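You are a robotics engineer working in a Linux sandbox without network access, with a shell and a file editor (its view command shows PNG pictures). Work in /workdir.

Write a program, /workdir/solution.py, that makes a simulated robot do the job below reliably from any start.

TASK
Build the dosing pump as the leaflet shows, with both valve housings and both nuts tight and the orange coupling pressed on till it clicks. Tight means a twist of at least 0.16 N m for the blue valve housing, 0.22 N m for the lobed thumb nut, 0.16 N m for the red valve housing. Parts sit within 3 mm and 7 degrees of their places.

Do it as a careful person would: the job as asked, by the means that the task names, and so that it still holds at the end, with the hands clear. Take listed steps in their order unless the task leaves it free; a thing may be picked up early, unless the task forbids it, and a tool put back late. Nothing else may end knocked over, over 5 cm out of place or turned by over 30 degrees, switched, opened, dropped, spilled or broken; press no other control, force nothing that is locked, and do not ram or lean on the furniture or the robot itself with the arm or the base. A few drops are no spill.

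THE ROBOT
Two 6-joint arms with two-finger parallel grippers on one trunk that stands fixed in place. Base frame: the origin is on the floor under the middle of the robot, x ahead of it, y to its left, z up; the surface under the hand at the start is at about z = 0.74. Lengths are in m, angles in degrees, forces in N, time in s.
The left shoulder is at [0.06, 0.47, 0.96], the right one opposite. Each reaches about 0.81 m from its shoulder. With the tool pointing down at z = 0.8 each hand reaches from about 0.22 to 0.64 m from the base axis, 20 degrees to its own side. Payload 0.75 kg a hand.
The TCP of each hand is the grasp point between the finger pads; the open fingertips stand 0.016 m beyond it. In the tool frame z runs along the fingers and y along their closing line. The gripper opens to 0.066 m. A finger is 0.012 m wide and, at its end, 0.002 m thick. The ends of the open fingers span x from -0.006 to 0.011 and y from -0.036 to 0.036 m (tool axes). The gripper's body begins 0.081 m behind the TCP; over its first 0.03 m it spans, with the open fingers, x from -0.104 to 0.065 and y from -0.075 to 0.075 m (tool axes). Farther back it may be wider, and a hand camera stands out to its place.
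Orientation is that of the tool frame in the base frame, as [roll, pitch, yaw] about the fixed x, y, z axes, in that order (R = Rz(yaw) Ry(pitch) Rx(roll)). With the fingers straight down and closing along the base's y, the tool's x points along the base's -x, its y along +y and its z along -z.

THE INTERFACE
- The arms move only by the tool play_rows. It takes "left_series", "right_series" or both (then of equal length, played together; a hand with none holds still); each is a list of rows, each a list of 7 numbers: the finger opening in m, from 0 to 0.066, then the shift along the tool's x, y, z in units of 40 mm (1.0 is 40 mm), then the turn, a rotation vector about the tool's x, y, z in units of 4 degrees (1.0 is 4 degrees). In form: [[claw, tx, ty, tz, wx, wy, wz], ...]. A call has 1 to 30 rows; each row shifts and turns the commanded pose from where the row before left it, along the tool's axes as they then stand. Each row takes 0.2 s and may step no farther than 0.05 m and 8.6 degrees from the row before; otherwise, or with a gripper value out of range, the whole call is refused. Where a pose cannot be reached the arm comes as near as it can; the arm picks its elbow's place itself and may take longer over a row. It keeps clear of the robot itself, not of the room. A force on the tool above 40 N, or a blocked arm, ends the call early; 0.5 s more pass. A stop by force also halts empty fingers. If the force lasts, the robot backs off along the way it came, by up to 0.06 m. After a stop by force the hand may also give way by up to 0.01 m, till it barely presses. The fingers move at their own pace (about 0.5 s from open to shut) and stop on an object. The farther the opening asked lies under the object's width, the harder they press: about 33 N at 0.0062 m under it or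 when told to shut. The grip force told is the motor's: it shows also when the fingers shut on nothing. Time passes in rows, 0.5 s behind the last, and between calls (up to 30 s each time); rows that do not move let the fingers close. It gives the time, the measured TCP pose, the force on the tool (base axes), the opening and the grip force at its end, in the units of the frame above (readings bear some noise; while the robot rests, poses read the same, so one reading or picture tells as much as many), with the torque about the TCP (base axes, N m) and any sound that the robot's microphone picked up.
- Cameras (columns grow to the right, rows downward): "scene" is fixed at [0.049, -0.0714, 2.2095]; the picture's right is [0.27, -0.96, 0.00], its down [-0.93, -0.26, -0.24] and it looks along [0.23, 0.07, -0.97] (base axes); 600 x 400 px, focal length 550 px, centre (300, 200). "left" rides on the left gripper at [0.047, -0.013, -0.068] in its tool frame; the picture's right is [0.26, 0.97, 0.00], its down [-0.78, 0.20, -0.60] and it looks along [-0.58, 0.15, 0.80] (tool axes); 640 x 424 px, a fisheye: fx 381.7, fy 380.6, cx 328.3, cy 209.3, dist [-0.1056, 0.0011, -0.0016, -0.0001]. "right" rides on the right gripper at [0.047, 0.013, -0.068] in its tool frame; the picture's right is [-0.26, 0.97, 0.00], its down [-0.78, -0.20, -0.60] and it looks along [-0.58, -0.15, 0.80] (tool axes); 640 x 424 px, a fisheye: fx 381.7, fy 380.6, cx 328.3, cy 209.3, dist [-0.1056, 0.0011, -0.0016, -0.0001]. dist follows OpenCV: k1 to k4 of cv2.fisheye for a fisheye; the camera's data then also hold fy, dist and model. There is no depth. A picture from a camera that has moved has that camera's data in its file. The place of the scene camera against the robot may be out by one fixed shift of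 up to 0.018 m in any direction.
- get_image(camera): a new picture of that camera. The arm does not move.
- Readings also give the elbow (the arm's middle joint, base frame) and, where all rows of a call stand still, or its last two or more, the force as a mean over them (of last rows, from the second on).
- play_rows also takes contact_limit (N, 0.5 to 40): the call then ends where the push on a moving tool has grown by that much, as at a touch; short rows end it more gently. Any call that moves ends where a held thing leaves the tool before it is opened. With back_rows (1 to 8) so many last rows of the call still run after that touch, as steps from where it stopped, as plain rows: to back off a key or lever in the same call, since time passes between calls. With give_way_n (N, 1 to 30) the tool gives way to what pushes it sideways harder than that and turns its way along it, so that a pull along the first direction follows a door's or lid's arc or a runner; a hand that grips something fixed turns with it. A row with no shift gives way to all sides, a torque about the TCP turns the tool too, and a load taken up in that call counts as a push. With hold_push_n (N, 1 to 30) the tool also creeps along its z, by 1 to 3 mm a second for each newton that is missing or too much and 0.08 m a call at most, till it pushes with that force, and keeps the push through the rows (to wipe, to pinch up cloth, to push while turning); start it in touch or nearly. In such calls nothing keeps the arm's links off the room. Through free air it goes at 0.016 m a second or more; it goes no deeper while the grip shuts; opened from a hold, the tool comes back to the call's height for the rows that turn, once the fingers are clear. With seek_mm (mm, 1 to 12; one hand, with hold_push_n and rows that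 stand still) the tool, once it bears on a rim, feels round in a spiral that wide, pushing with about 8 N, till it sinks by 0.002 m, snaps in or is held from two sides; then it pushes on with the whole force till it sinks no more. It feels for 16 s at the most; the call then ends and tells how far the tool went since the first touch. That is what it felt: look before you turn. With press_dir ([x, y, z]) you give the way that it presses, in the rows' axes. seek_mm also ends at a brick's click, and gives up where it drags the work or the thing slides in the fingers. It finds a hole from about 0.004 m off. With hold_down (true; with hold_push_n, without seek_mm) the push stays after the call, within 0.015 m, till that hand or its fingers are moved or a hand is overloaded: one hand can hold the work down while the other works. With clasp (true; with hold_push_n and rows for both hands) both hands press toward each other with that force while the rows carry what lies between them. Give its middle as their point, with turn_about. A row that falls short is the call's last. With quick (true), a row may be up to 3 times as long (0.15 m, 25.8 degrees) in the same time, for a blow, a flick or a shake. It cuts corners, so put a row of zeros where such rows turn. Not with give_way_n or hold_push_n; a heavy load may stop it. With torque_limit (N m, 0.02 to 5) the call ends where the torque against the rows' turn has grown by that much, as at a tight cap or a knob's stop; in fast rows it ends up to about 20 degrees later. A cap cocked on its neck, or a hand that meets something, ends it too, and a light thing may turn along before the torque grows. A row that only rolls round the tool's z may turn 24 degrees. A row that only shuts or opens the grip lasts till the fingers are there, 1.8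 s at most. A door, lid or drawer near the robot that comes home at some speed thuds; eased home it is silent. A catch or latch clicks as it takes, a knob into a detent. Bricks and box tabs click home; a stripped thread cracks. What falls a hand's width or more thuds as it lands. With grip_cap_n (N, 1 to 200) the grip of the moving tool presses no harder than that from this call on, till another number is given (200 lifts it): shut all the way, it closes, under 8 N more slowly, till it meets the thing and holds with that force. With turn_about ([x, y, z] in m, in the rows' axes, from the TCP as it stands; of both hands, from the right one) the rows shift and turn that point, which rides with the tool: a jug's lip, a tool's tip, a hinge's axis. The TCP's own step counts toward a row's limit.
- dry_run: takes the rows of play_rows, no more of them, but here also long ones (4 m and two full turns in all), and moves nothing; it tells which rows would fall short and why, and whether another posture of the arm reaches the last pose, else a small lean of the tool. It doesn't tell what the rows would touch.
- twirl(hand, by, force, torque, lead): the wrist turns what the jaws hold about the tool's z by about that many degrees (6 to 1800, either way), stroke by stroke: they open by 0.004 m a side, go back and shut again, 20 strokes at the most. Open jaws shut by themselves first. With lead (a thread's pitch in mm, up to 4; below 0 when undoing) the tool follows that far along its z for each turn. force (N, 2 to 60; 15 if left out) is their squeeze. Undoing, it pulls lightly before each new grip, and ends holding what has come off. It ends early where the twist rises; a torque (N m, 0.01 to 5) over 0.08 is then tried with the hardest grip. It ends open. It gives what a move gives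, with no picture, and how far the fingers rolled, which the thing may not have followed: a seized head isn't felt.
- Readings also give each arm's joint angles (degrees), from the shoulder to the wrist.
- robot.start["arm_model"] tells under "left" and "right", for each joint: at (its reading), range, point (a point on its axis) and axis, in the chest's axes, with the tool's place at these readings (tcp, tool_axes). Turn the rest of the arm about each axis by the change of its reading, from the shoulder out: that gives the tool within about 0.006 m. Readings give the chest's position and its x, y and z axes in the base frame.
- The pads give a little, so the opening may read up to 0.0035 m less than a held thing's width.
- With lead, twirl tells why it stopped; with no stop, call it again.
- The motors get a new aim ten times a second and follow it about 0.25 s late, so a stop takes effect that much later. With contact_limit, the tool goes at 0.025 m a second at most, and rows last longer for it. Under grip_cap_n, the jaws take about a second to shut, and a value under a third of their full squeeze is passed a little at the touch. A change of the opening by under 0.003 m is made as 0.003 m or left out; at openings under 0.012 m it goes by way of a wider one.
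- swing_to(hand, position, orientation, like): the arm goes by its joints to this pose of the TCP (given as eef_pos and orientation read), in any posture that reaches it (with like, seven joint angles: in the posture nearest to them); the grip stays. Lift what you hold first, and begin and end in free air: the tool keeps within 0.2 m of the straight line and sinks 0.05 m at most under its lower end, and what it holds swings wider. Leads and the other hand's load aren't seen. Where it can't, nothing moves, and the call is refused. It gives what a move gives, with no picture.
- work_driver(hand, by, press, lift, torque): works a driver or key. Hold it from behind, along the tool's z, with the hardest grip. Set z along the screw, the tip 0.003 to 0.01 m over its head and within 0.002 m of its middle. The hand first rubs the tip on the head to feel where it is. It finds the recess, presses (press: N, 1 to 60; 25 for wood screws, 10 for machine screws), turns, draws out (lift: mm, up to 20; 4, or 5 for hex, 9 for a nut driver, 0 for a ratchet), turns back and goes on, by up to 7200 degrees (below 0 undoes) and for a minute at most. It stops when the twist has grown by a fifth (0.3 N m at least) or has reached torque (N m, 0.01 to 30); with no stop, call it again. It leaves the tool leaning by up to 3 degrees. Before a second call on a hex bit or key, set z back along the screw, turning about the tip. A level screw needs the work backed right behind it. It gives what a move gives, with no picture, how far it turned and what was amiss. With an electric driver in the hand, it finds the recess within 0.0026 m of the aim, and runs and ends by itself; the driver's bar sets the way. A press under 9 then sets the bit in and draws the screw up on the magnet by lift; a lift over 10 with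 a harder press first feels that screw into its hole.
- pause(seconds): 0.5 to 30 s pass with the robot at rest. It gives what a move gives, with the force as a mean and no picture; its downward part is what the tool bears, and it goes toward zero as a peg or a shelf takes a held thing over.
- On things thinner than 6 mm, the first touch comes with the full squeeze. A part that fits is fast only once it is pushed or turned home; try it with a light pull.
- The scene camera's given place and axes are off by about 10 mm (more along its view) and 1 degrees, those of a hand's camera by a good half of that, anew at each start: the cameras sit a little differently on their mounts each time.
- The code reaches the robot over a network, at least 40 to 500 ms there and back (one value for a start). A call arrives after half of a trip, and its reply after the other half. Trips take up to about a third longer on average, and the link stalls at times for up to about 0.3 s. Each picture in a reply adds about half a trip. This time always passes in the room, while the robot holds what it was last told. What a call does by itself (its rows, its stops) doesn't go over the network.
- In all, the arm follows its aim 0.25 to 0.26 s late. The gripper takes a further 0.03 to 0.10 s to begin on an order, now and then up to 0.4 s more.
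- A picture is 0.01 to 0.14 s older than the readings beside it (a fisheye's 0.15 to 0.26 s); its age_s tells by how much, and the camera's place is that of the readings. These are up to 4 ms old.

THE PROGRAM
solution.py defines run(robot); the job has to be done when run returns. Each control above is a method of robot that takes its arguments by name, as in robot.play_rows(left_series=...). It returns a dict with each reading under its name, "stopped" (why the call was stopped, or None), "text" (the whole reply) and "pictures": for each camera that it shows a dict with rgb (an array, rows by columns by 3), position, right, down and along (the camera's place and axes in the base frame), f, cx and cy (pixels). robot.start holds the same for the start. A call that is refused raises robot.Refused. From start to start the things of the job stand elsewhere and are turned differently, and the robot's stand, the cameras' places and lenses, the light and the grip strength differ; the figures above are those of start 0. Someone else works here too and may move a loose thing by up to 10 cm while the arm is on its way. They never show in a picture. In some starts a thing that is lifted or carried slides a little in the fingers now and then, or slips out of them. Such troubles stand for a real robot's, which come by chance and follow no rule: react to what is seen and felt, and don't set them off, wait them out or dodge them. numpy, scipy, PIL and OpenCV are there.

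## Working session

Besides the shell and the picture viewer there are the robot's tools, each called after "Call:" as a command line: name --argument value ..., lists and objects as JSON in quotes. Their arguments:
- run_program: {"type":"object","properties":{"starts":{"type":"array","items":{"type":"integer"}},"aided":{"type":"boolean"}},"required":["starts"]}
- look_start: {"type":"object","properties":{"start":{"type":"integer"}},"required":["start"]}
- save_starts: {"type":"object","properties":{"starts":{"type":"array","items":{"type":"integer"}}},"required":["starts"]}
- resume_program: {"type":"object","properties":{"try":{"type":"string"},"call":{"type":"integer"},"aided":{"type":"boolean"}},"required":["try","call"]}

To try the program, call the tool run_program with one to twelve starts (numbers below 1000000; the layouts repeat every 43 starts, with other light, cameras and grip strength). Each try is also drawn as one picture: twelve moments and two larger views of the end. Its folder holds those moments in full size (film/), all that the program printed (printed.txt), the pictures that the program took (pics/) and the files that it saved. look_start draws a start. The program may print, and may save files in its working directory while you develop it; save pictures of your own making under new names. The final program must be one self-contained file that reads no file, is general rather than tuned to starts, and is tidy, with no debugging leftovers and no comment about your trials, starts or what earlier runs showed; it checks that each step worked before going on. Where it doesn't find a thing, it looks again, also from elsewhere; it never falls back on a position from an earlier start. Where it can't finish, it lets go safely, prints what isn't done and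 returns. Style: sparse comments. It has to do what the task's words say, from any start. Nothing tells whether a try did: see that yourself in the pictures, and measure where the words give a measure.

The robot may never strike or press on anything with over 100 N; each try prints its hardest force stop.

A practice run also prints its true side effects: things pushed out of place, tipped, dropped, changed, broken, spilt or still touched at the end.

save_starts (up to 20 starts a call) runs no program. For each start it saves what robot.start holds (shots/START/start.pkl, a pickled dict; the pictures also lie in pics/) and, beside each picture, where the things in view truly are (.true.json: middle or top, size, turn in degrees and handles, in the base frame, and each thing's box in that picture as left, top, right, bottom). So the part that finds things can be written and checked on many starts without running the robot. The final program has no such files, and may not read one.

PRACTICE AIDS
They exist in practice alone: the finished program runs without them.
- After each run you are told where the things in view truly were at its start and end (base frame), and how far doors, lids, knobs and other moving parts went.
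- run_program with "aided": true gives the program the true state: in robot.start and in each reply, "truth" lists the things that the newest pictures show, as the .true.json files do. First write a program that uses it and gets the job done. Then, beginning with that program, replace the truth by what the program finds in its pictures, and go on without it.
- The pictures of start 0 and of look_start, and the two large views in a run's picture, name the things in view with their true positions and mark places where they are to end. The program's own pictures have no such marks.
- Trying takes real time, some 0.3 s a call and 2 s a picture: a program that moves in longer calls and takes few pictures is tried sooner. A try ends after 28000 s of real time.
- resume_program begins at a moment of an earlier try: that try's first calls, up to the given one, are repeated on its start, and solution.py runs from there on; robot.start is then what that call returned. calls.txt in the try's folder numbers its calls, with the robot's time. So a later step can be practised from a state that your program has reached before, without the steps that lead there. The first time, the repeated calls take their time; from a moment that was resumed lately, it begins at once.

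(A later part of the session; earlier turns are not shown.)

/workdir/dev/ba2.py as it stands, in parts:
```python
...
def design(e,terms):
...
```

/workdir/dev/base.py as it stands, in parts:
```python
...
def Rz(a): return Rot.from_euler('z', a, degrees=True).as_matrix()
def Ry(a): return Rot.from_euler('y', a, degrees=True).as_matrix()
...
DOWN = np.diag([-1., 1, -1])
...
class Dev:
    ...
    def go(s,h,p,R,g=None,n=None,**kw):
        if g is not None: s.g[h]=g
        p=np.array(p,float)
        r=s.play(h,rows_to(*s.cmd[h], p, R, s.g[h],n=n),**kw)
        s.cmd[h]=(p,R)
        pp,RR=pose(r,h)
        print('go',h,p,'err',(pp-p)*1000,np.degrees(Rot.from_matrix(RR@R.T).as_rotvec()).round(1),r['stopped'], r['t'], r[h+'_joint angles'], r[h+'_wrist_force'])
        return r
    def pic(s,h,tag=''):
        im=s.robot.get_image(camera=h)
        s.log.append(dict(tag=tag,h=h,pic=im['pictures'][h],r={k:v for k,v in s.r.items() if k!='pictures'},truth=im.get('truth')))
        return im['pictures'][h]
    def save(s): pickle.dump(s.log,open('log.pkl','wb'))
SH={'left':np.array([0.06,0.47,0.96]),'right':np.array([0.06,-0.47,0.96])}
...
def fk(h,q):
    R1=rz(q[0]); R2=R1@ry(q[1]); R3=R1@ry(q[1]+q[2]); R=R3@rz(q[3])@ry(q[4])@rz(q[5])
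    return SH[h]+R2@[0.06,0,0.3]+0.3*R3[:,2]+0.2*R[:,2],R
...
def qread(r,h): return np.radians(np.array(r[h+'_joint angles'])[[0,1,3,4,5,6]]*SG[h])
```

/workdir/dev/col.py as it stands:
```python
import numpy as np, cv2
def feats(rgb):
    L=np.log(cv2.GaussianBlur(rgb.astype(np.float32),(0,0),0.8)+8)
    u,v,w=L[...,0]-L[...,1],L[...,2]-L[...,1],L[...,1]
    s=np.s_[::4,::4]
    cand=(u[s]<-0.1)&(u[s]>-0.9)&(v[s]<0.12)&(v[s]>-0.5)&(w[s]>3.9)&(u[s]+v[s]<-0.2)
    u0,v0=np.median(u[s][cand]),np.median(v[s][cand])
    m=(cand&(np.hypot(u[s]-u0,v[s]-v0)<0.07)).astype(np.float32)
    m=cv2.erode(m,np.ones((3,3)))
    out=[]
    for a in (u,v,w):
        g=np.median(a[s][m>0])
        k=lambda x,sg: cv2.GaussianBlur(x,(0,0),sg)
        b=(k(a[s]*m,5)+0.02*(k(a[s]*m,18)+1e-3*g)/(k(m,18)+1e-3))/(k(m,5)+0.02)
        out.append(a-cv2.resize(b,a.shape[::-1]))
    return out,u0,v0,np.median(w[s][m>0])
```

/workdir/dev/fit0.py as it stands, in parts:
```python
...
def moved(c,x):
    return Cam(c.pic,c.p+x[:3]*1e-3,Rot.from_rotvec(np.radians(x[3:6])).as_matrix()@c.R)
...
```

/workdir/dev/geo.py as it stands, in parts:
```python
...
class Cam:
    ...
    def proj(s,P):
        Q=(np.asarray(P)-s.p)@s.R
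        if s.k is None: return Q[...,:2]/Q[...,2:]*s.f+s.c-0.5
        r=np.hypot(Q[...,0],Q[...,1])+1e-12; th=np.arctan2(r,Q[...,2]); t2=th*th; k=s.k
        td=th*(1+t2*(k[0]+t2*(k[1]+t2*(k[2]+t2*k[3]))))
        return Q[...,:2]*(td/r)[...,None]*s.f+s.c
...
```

```bash
cd /workdir; cat > dev/ba3.py <<'EOF'
import sys; sys.path.insert(0,'dev')
from ba2 import *
def model(run,terms=['mount','off','sag','base'],show=False):
    B,res,g=pickle.load(open(f'runs/{run}/ba1.pkl','rb')); X={}
    for h in ('right','left'):
        E=[e for e in res if e['h']==h]
        Ds=[design(e,terms) for e in E]; Ws=[np.linalg.inv(np.linalg.inv(e['H'])*0.5+np.diag([.3]*3+[.05]*3)**2) for e in E]
        k=np.ones(len(E))
        for _ in range(4):
            H=sum(a*D.T@W@D for (D,S),W,a in zip(Ds,Ws,k))+np.diag(Ds[0][1]**-2); x=np.linalg.solve(H,sum(a*D.T@W@e['x'] for (D,S),W,e,a in zip(Ds,Ws,E,k)))
            chi=np.array([(e['x']-D@x)@W@(e['x']-D@x)/6 for (D,S),e,W in zip(Ds,E,Ws)]); k=1/(1+chi/3)
        X[h]=x
        if show: print(h,np.median(chi).round(2),x.round(2),'\n   sd',np.sqrt(np.diag(np.linalg.inv(H))).round(2))
    def cam(e):
        c0=Cam(e['pic']); return moved(c0,design(dict(h=e['h'],q=qread(e['r'],e['h']),c0=c0),terms)[0]@X[e['h']])
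    return cam,{e['k']:moved(e['c0'],e['x']) for e in res},X
if __name__=='__main__':
    for run in ('005_start0','005_start43'): model(run,show=True)
    cam,_,_=model('005_start0')
    L=pickle.load(open('runs/004_start0/log.pkl','rb'))
    # orthophotos on the plane of the base top
    out=[]
    for i,z in [(1,0.764),(2,0.764),(4,0.764),(5,0.764),(11,0.764),(12,0.764)]:
        c=cam(L[i]); X,Y=np.meshgrid(0.50-np.arange(340)*0.0005,0.14-np.arange(660)*0.0005,indexing='ij')
        uv=c.proj(np.dstack([X,Y,X*0+z])).astype(np.float32); im=cv2.remap(L[i]['pic']['rgb'],uv[...,0],uv[...,1],cv2.INTER_CUBIC)
        im[::40,::2]=255; im[::2,::40]=255; out.append(im)
    cv2.imwrite('/tmp/a.png',np.vstack([np.hstack(out[i:i+2]) for i in (0,2,4)])[...,::-1])
EOF
python3 dev/ba3.py
```

```text
right 0.39 [ 3.62  2.36 -5.31 -0.2  -0.07 -0.17  0.63 -0.    0.47 -1.83  0.8   0.24  0.   -0.12 -0.08  0.06  4.03  0.56 -2.79  0.02 -0.08] 
   sd [0.42 1.35 0.54 0.03 0.04 1.61 0.03 0.15 0.32 0.02 0.06 1.61 0.01 0.09 0.12 0.17 0.38 0.39 0.73 0.07 0.07]
left 0.45 [ 7.71 -2.   -8.4  -0.15 -0.12 -1.92  0.22 -0.57 -0.15 -0.65 -0.23 -1.11  0.01 -0.02 -0.05 -0.12 -1.19 -0.2  -1.76  0.02  0.52] 
   sd [0.42 1.35 0.53 0.03 0.03 1.61 0.04 0.13 0.31 0.03 0.06 1.61 0.01 0.09 0.13 0.13 0.41 0.26 0.74 0.06 0.06]
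right 0.5 [ 6.47 -0.06 -0.02 -0.35  0.25  0.46  0.65 -0.01  0.04 -1.82  0.77 -0.13 -0.    0.01 -0.16 -0.17  3.42  1.32 -2.66 -0.01  0.08] 
   sd [0.42 1.34 0.56 0.03 0.04 1.61 0.03 0.15 0.32 0.02 0.06 1.61 0.01 0.09 0.12 0.18 0.37 0.39 0.75 0.08 0.07]
left 0.8 [-5.34  5.35  2.65  0.13  0.03 -1.88  0.27 -0.71  0.27 -0.75 -0.11 -0.63  0.01 -0.16 -0.2  -0.14 -1.5  -0.4  -2.42  0.19  0.71] 
   sd [0.43 1.35 0.62 0.04 0.03 1.61 0.04 0.15 0.38 0.03 0.07 1.61 0.01 0.11 0.14 0.16 0.49 0.29 0.85 0.07 0.07]
```

View /tmp/a.png

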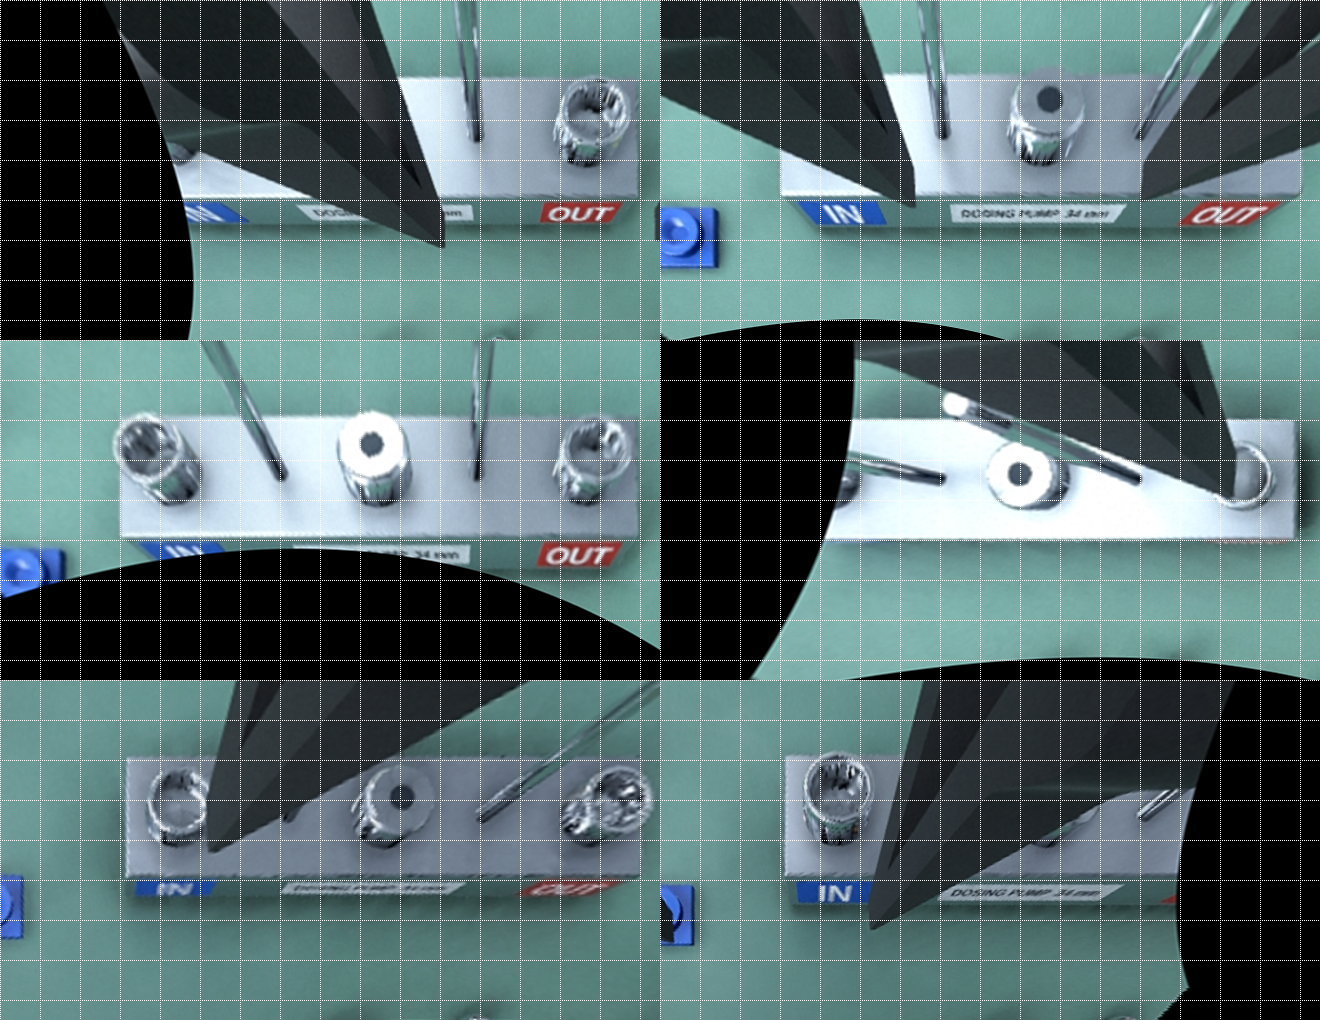

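```bash
cd /workdir; cat > /tmp/t.py <<'EOF'
import sys; sys.path.insert(0,'dev')
from ba3 import *
cam,_,_=model('005_start0')
L=pickle.load(open('runs/004_start0/log.pkl','rb'))
L5=pickle.load(open('runs/005_start0/log.pkl','rb'))
# views of the plane x = 0.432 through the rods
out=[]
for e in [L[3],L[2],L[4],L[1]]:
    c=cam(e); Z,Y=np.meshgrid(0.92-np.arange(450)*0.0004,0.09-np.arange(700)*0.0004,indexing='ij')
    uv=c.proj(np.dstack([Y*0+0.432,Y,Z])).astype(np.float32); im=cv2.remap(e['pic']['rgb'],uv[...,0],uv[...,1],cv2.INTER_CUBIC)
    im[::25,::3]=255; im[::3,::25]=255; out.append(im)
cv2.imwrite('/tmp/a.png',np.vstack([np.hstack(out[i:i+2]) for i in (0,2)])[...,::-1])
EOF
python3 /tmp/t.py
```

```text
(no output)
```

View /tmp/a.png

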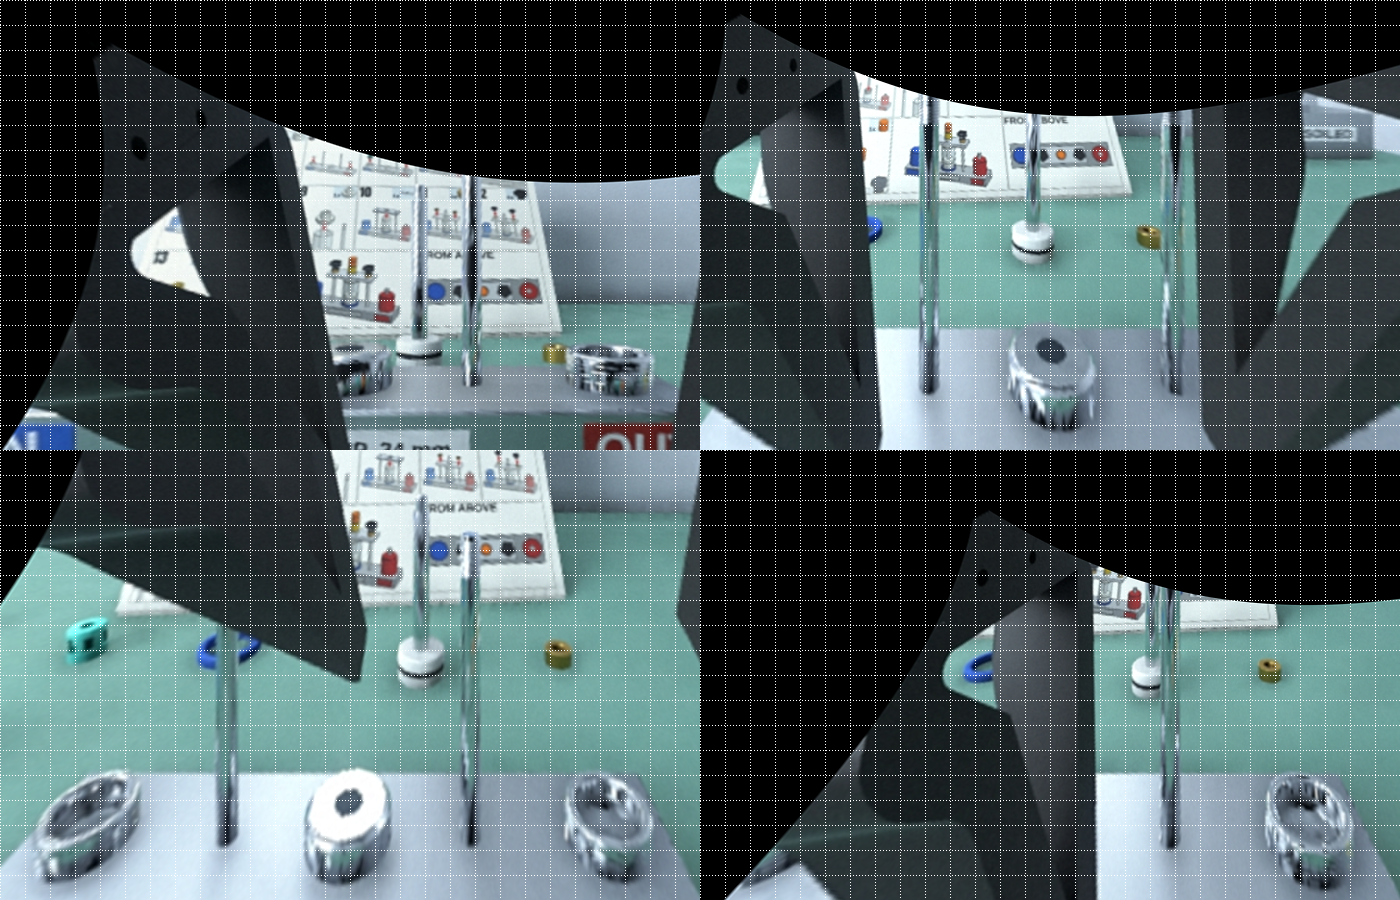

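```bash
cd /workdir; cat > /tmp/t.py <<'EOF'
import sys; sys.path.insert(0,'dev')
from ba3 import *
import ba2
L=pickle.load(open('runs/005_start0/log.pkl','rb'))
G=[e for e in L if e['tag']=='grip']
print([e['r'][e['h']+'_grip_width'] for e in G])
gam=lambda a:(255*(a/255)**0.55).astype(np.uint8)
ims=[gam(e['pic']['rgb']) for e in G]
cv2.imwrite('/tmp/a.png',np.vstack([np.hstack([ims[i] for i in k]) for k in ([5,1,4],[11,7,10])])[...,::-1])
EOF
python3 /tmp/t.py
cat dev/base.py > solution.py; cat >> solution.py <<'EOF'
def run(robot):
    import os
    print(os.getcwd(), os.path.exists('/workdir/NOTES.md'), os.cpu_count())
    d=Dev(robot)
    P=np.array([0.36,0.06,0.98])
    d.go('right',[0.3,-0.2,1.0],DOWN)
    d.go('left',P,DOWN)
    for yaw in (0,45,90):
        d.go('left',P,Rz(-yaw)@DOWN,g=0.03)
        for p,t in (([0.33,-0.04,1.0],55),([0.39,-0.05,0.97],65)):
            d.go('right',p,Rz(90)@Ry(-t)@DOWN); d.r=robot.pause(seconds=1); d.pic('right')
    d.save()
EOF
```

```text
[0.05, 0.0351, 0.0199, 0.0101, 0.0, 0.0657, 0.05, 0.0351, 0.0199, 0.0101, 0.0, 0.0659]
```

View /tmp/a.png

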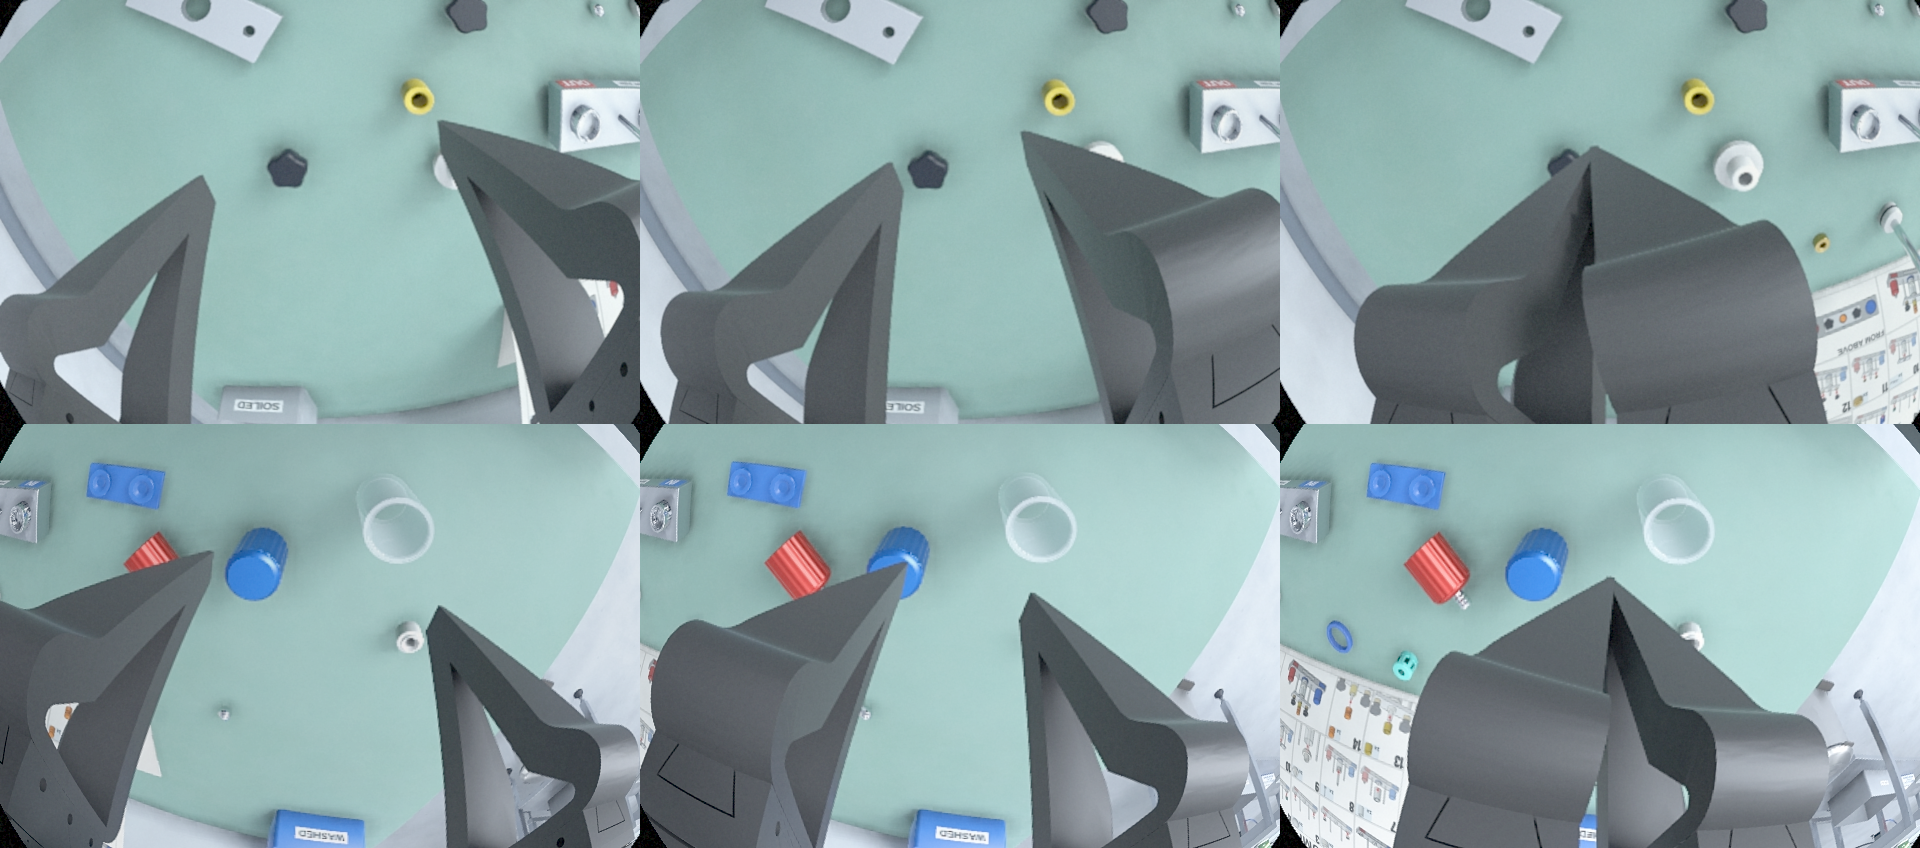

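```bash
cd /workdir; sed -i 's/\[0.33,-0.04,1.0\],55/[0.36,-0.07,1.0],50/; s/\[0.39,-0.05,0.97\],65/[0.40,-0.08,0.97],65/' solution.py
```

```text
(no output)
```

Call:
run_program --starts '[0]'

```text
start 0: the program ran to its end; ended at 32 s after 23 calls; force stops 0; side effects: none; picture: runs/006_start0/film.png
truly, at the start (base frame, m): valve seat middle [0.314, -0.034, 0.75], turned -112.0 degrees; ball cage middle [0.251, -0.158, 0.751], turned 132.0 degrees; brass spacer middle [0.586, -0.173, 0.745], turned 118.0 degrees; valve seat middle [0.463, 0.46, 0.75], turned 104.0 degrees; valve ball middle [0.328, -0.109, 0.748], turned 100.0 degrees; ball cage middle [0.594, 0.192, 0.751], turned -46.0 degrees; brass spacer middle [0.267, -0.231, 0.745], turned -31.0 degrees; barrel seal middle [0.598, 0.082, 0.744], turned -136.0 degrees; pump barrel middle [0.355, 0.393, 0.777], turned -92.0 degrees; pump piston middle [0.57, -0.07, 0.805], turned 78.0 degrees; rod gland middle [0.466, -0.273, 0.757], turned 128.0 degrees; pump yoke middle [0.287, -0.443, 0.745], turned 44.0 degrees; stroke sleeve middle [0.399, -0.301, 0.751], turned 3.0 degrees; blue valve housing middle [0.427, 0.316, 0.765], turned 36.0 degrees; lobed thumb nut middle [0.438, -0.411, 0.752], turned 111.0 degrees; red valve housing middle [0.463, 0.238, 0.761], turned 49.0 degrees
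truly, at the end (base frame, m): valve seat middle [0.314, -0.034, 0.75], turned -112.0 degrees; valve ball middle [0.625, 0.316, 0.748], turned -26.0 degrees; ball cage middle [0.251, -0.158, 0.751], turned 132.0 degrees; brass spacer middle [0.586, -0.173, 0.745], turned 118.0 degrees; valve seat middle [0.463, 0.46, 0.75], turned 104.0 degrees; valve ball middle [0.328, -0.109, 0.748], turned 100.0 degrees; ball cage middle [0.594, 0.192, 0.751], turned -46.0 degrees; brass spacer middle [0.267, -0.231, 0.745], turned -31.0 degrees; barrel seal middle [0.598, 0.082, 0.744], turned -136.0 degrees; pump barrel middle [0.355, 0.393, 0.777], turned -92.0 degrees; pump piston middle [0.57, -0.07, 0.805], turned 78.0 degrees; rod gland middle [0.466, -0.273, 0.757], turned 128.0 degrees; pump yoke middle [0.287, -0.443, 0.745], turned 44.0 degrees; stroke sleeve middle [0.399, -0.301, 0.751], turned 3.0 degrees; blue valve housing middle [0.427, 0.316, 0.765], turned 36.0 degrees; lobed thumb nut middle [0.438, -0.411, 0.752], turned 111.0 degrees
/workdir/runs/006_start0 True 2
go right [ 0.3 -0.2  1. ] err [ 0.9  3.2 -5.1] [-0.8  0.6  0.1] None 1.3 [48.6, 2.9, 0.0, 99.1, 0.0, 79.1, 48.4] [4.0, 4.0, 1.2]
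go left [0.36 0.06 0.98] err [-3.2  1.5  3.7] [0.1 0.3 0.2] None 2.9 [53.9, 31.1, 0.0, 59.5, 0.2, 89.8, 54.1] [-4.8, 6.7, -2.3]
go left [0.36 0.06 0.98] err [-1.3 -0.4  3.1] [-0.1  0.2  0.2] None 4.1 [53.9, 31.6, 0.0, 58.7, 0.2, 89.7, 54.0] [-4.9, 6.8, -2.9]
go right [ 0.36 -0.07  1.  ] err [-2.9 -2.1  3.1] [-0.1 -0.4 -0.3] None 7.5 [39.7, 9.2, 0.0, 103.2, 55.2, 45.4, -83.1] [-5.1, -3.4, -0.3]
go right [ 0.4  -0.08  0.97] err [-0.5  1.3  7.7] [-0.1 -1.   0.3] None 11.0 [31.8, 17.8, 0.0, 105.6, 83.3, 50.7, -114.8] [1.1, 0.3, 2.2]
go left [0.36 0.06 0.98] err [-0.1 -0.6  2.8] [-0.1  0.1  0.3] None 15.4 [53.8, 31.8, 0.0, 58.5, 0.2, 89.8, 9.0] [0.2, -1.1, 1.5]
go right [ 0.36 -0.07  1.  ] err [ -0.7  -1.5 -15.8] [-0.7  2.  -0. ] None 16.6 [39.1, 11.8, 0.0, 103.3, 56.8, 46.0, -84.5] [0.3, -0.3, -3.1]
go right [ 0.4  -0.08  0.97] err [-0.2  0.2  8.9] [-0.2 -1.   0.4] None 20.1 [31.7, 17.7, 0.0, 105.5, 82.8, 50.9, -114.5] [0.2, 0.5, 1.5]
go left [0.36 0.06 0.98] err [-0.2 -0.2  1.2] [-0.   0.3  0.3] None 24.4 [53.8, 31.8, 0.0, 58.7, 0.2, 89.7, -36.0] [-0.4, 1.5, 0.2]
go right [ 0.36 -0.07  1.  ] err [ -1.2  -0.9 -14.5] [-0.7  2.  -0. ] None 25.6 [39.2, 11.7, 0.0, 103.1, 56.6, 46.1, -84.1] [-0.4, -0.7, -2.6]
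go right [ 0.4  -0.08  0.97] err [-0.9  0.2  8.6] [ 0.  -1.3  0.2] None 29.1 [31.8, 17.5, 0.0, 105.9, 83.6, 50.5, -115.3] [0.7, 1.3, 1.9]
```

```bash
cd /workdir
cat > /tmp/t.py <<'EOF'
import sys; sys.path.insert(0,'dev')
from ba3 import *
cam,_,X=model('005_start0')
L=pickle.load(open('runs/006_start0/log.pkl','rb'))
def truetool(r,h):
    x=X[h]; q=qread(r,h); p0,R0=fk(h,q); p,R=fk(h,q+np.radians(x[6:12]+np.r_[0,0,0,0,0,-x[5]*0+x[5]]))
    T=Rot.from_rotvec(np.radians([x[19],x[20],0])).as_matrix()
    return SH[h]+T@(p-SH[h])+x[16:19]*1e-3+np.array(r[h+'_eef_pos'])-p0,T@R
gam=lambda a:(255*(a/255)**0.55).astype(np.uint8)
out=[]
for i,ax,off in [(0,0,-0.015),(1,0,-0.015),(4,1,0),(5,1,0)]:
    e=L[i]; c=cam(e); p,R=truetool(e['r'],'left')
    Z,A=np.meshgrid(-0.12+np.arange(450)/3000,-0.11+np.arange(660)/3000,indexing='ij')
    P=np.dstack([A,A*0+off,Z]) if ax==0 else np.dstack([A*0,A,Z])
    uv=c.proj(p+P@R.T).astype(np.float32); im=gam(cv2.remap(e['pic']['rgb'],uv[...,0],uv[...,1],cv2.INTER_LINEAR))
    im[::30,::3]=255; im[::3,::30]=255; im[360]=(255,0,0); im[:,330]=(255,0,0); out.append(im)
cv2.imwrite('/tmp/a.png',np.vstack([np.hstack(out[i:i+2]) for i in (0,2)])[...,::-1])
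EOF
python3 /tmp/t.py
```

```text
(no output)
```

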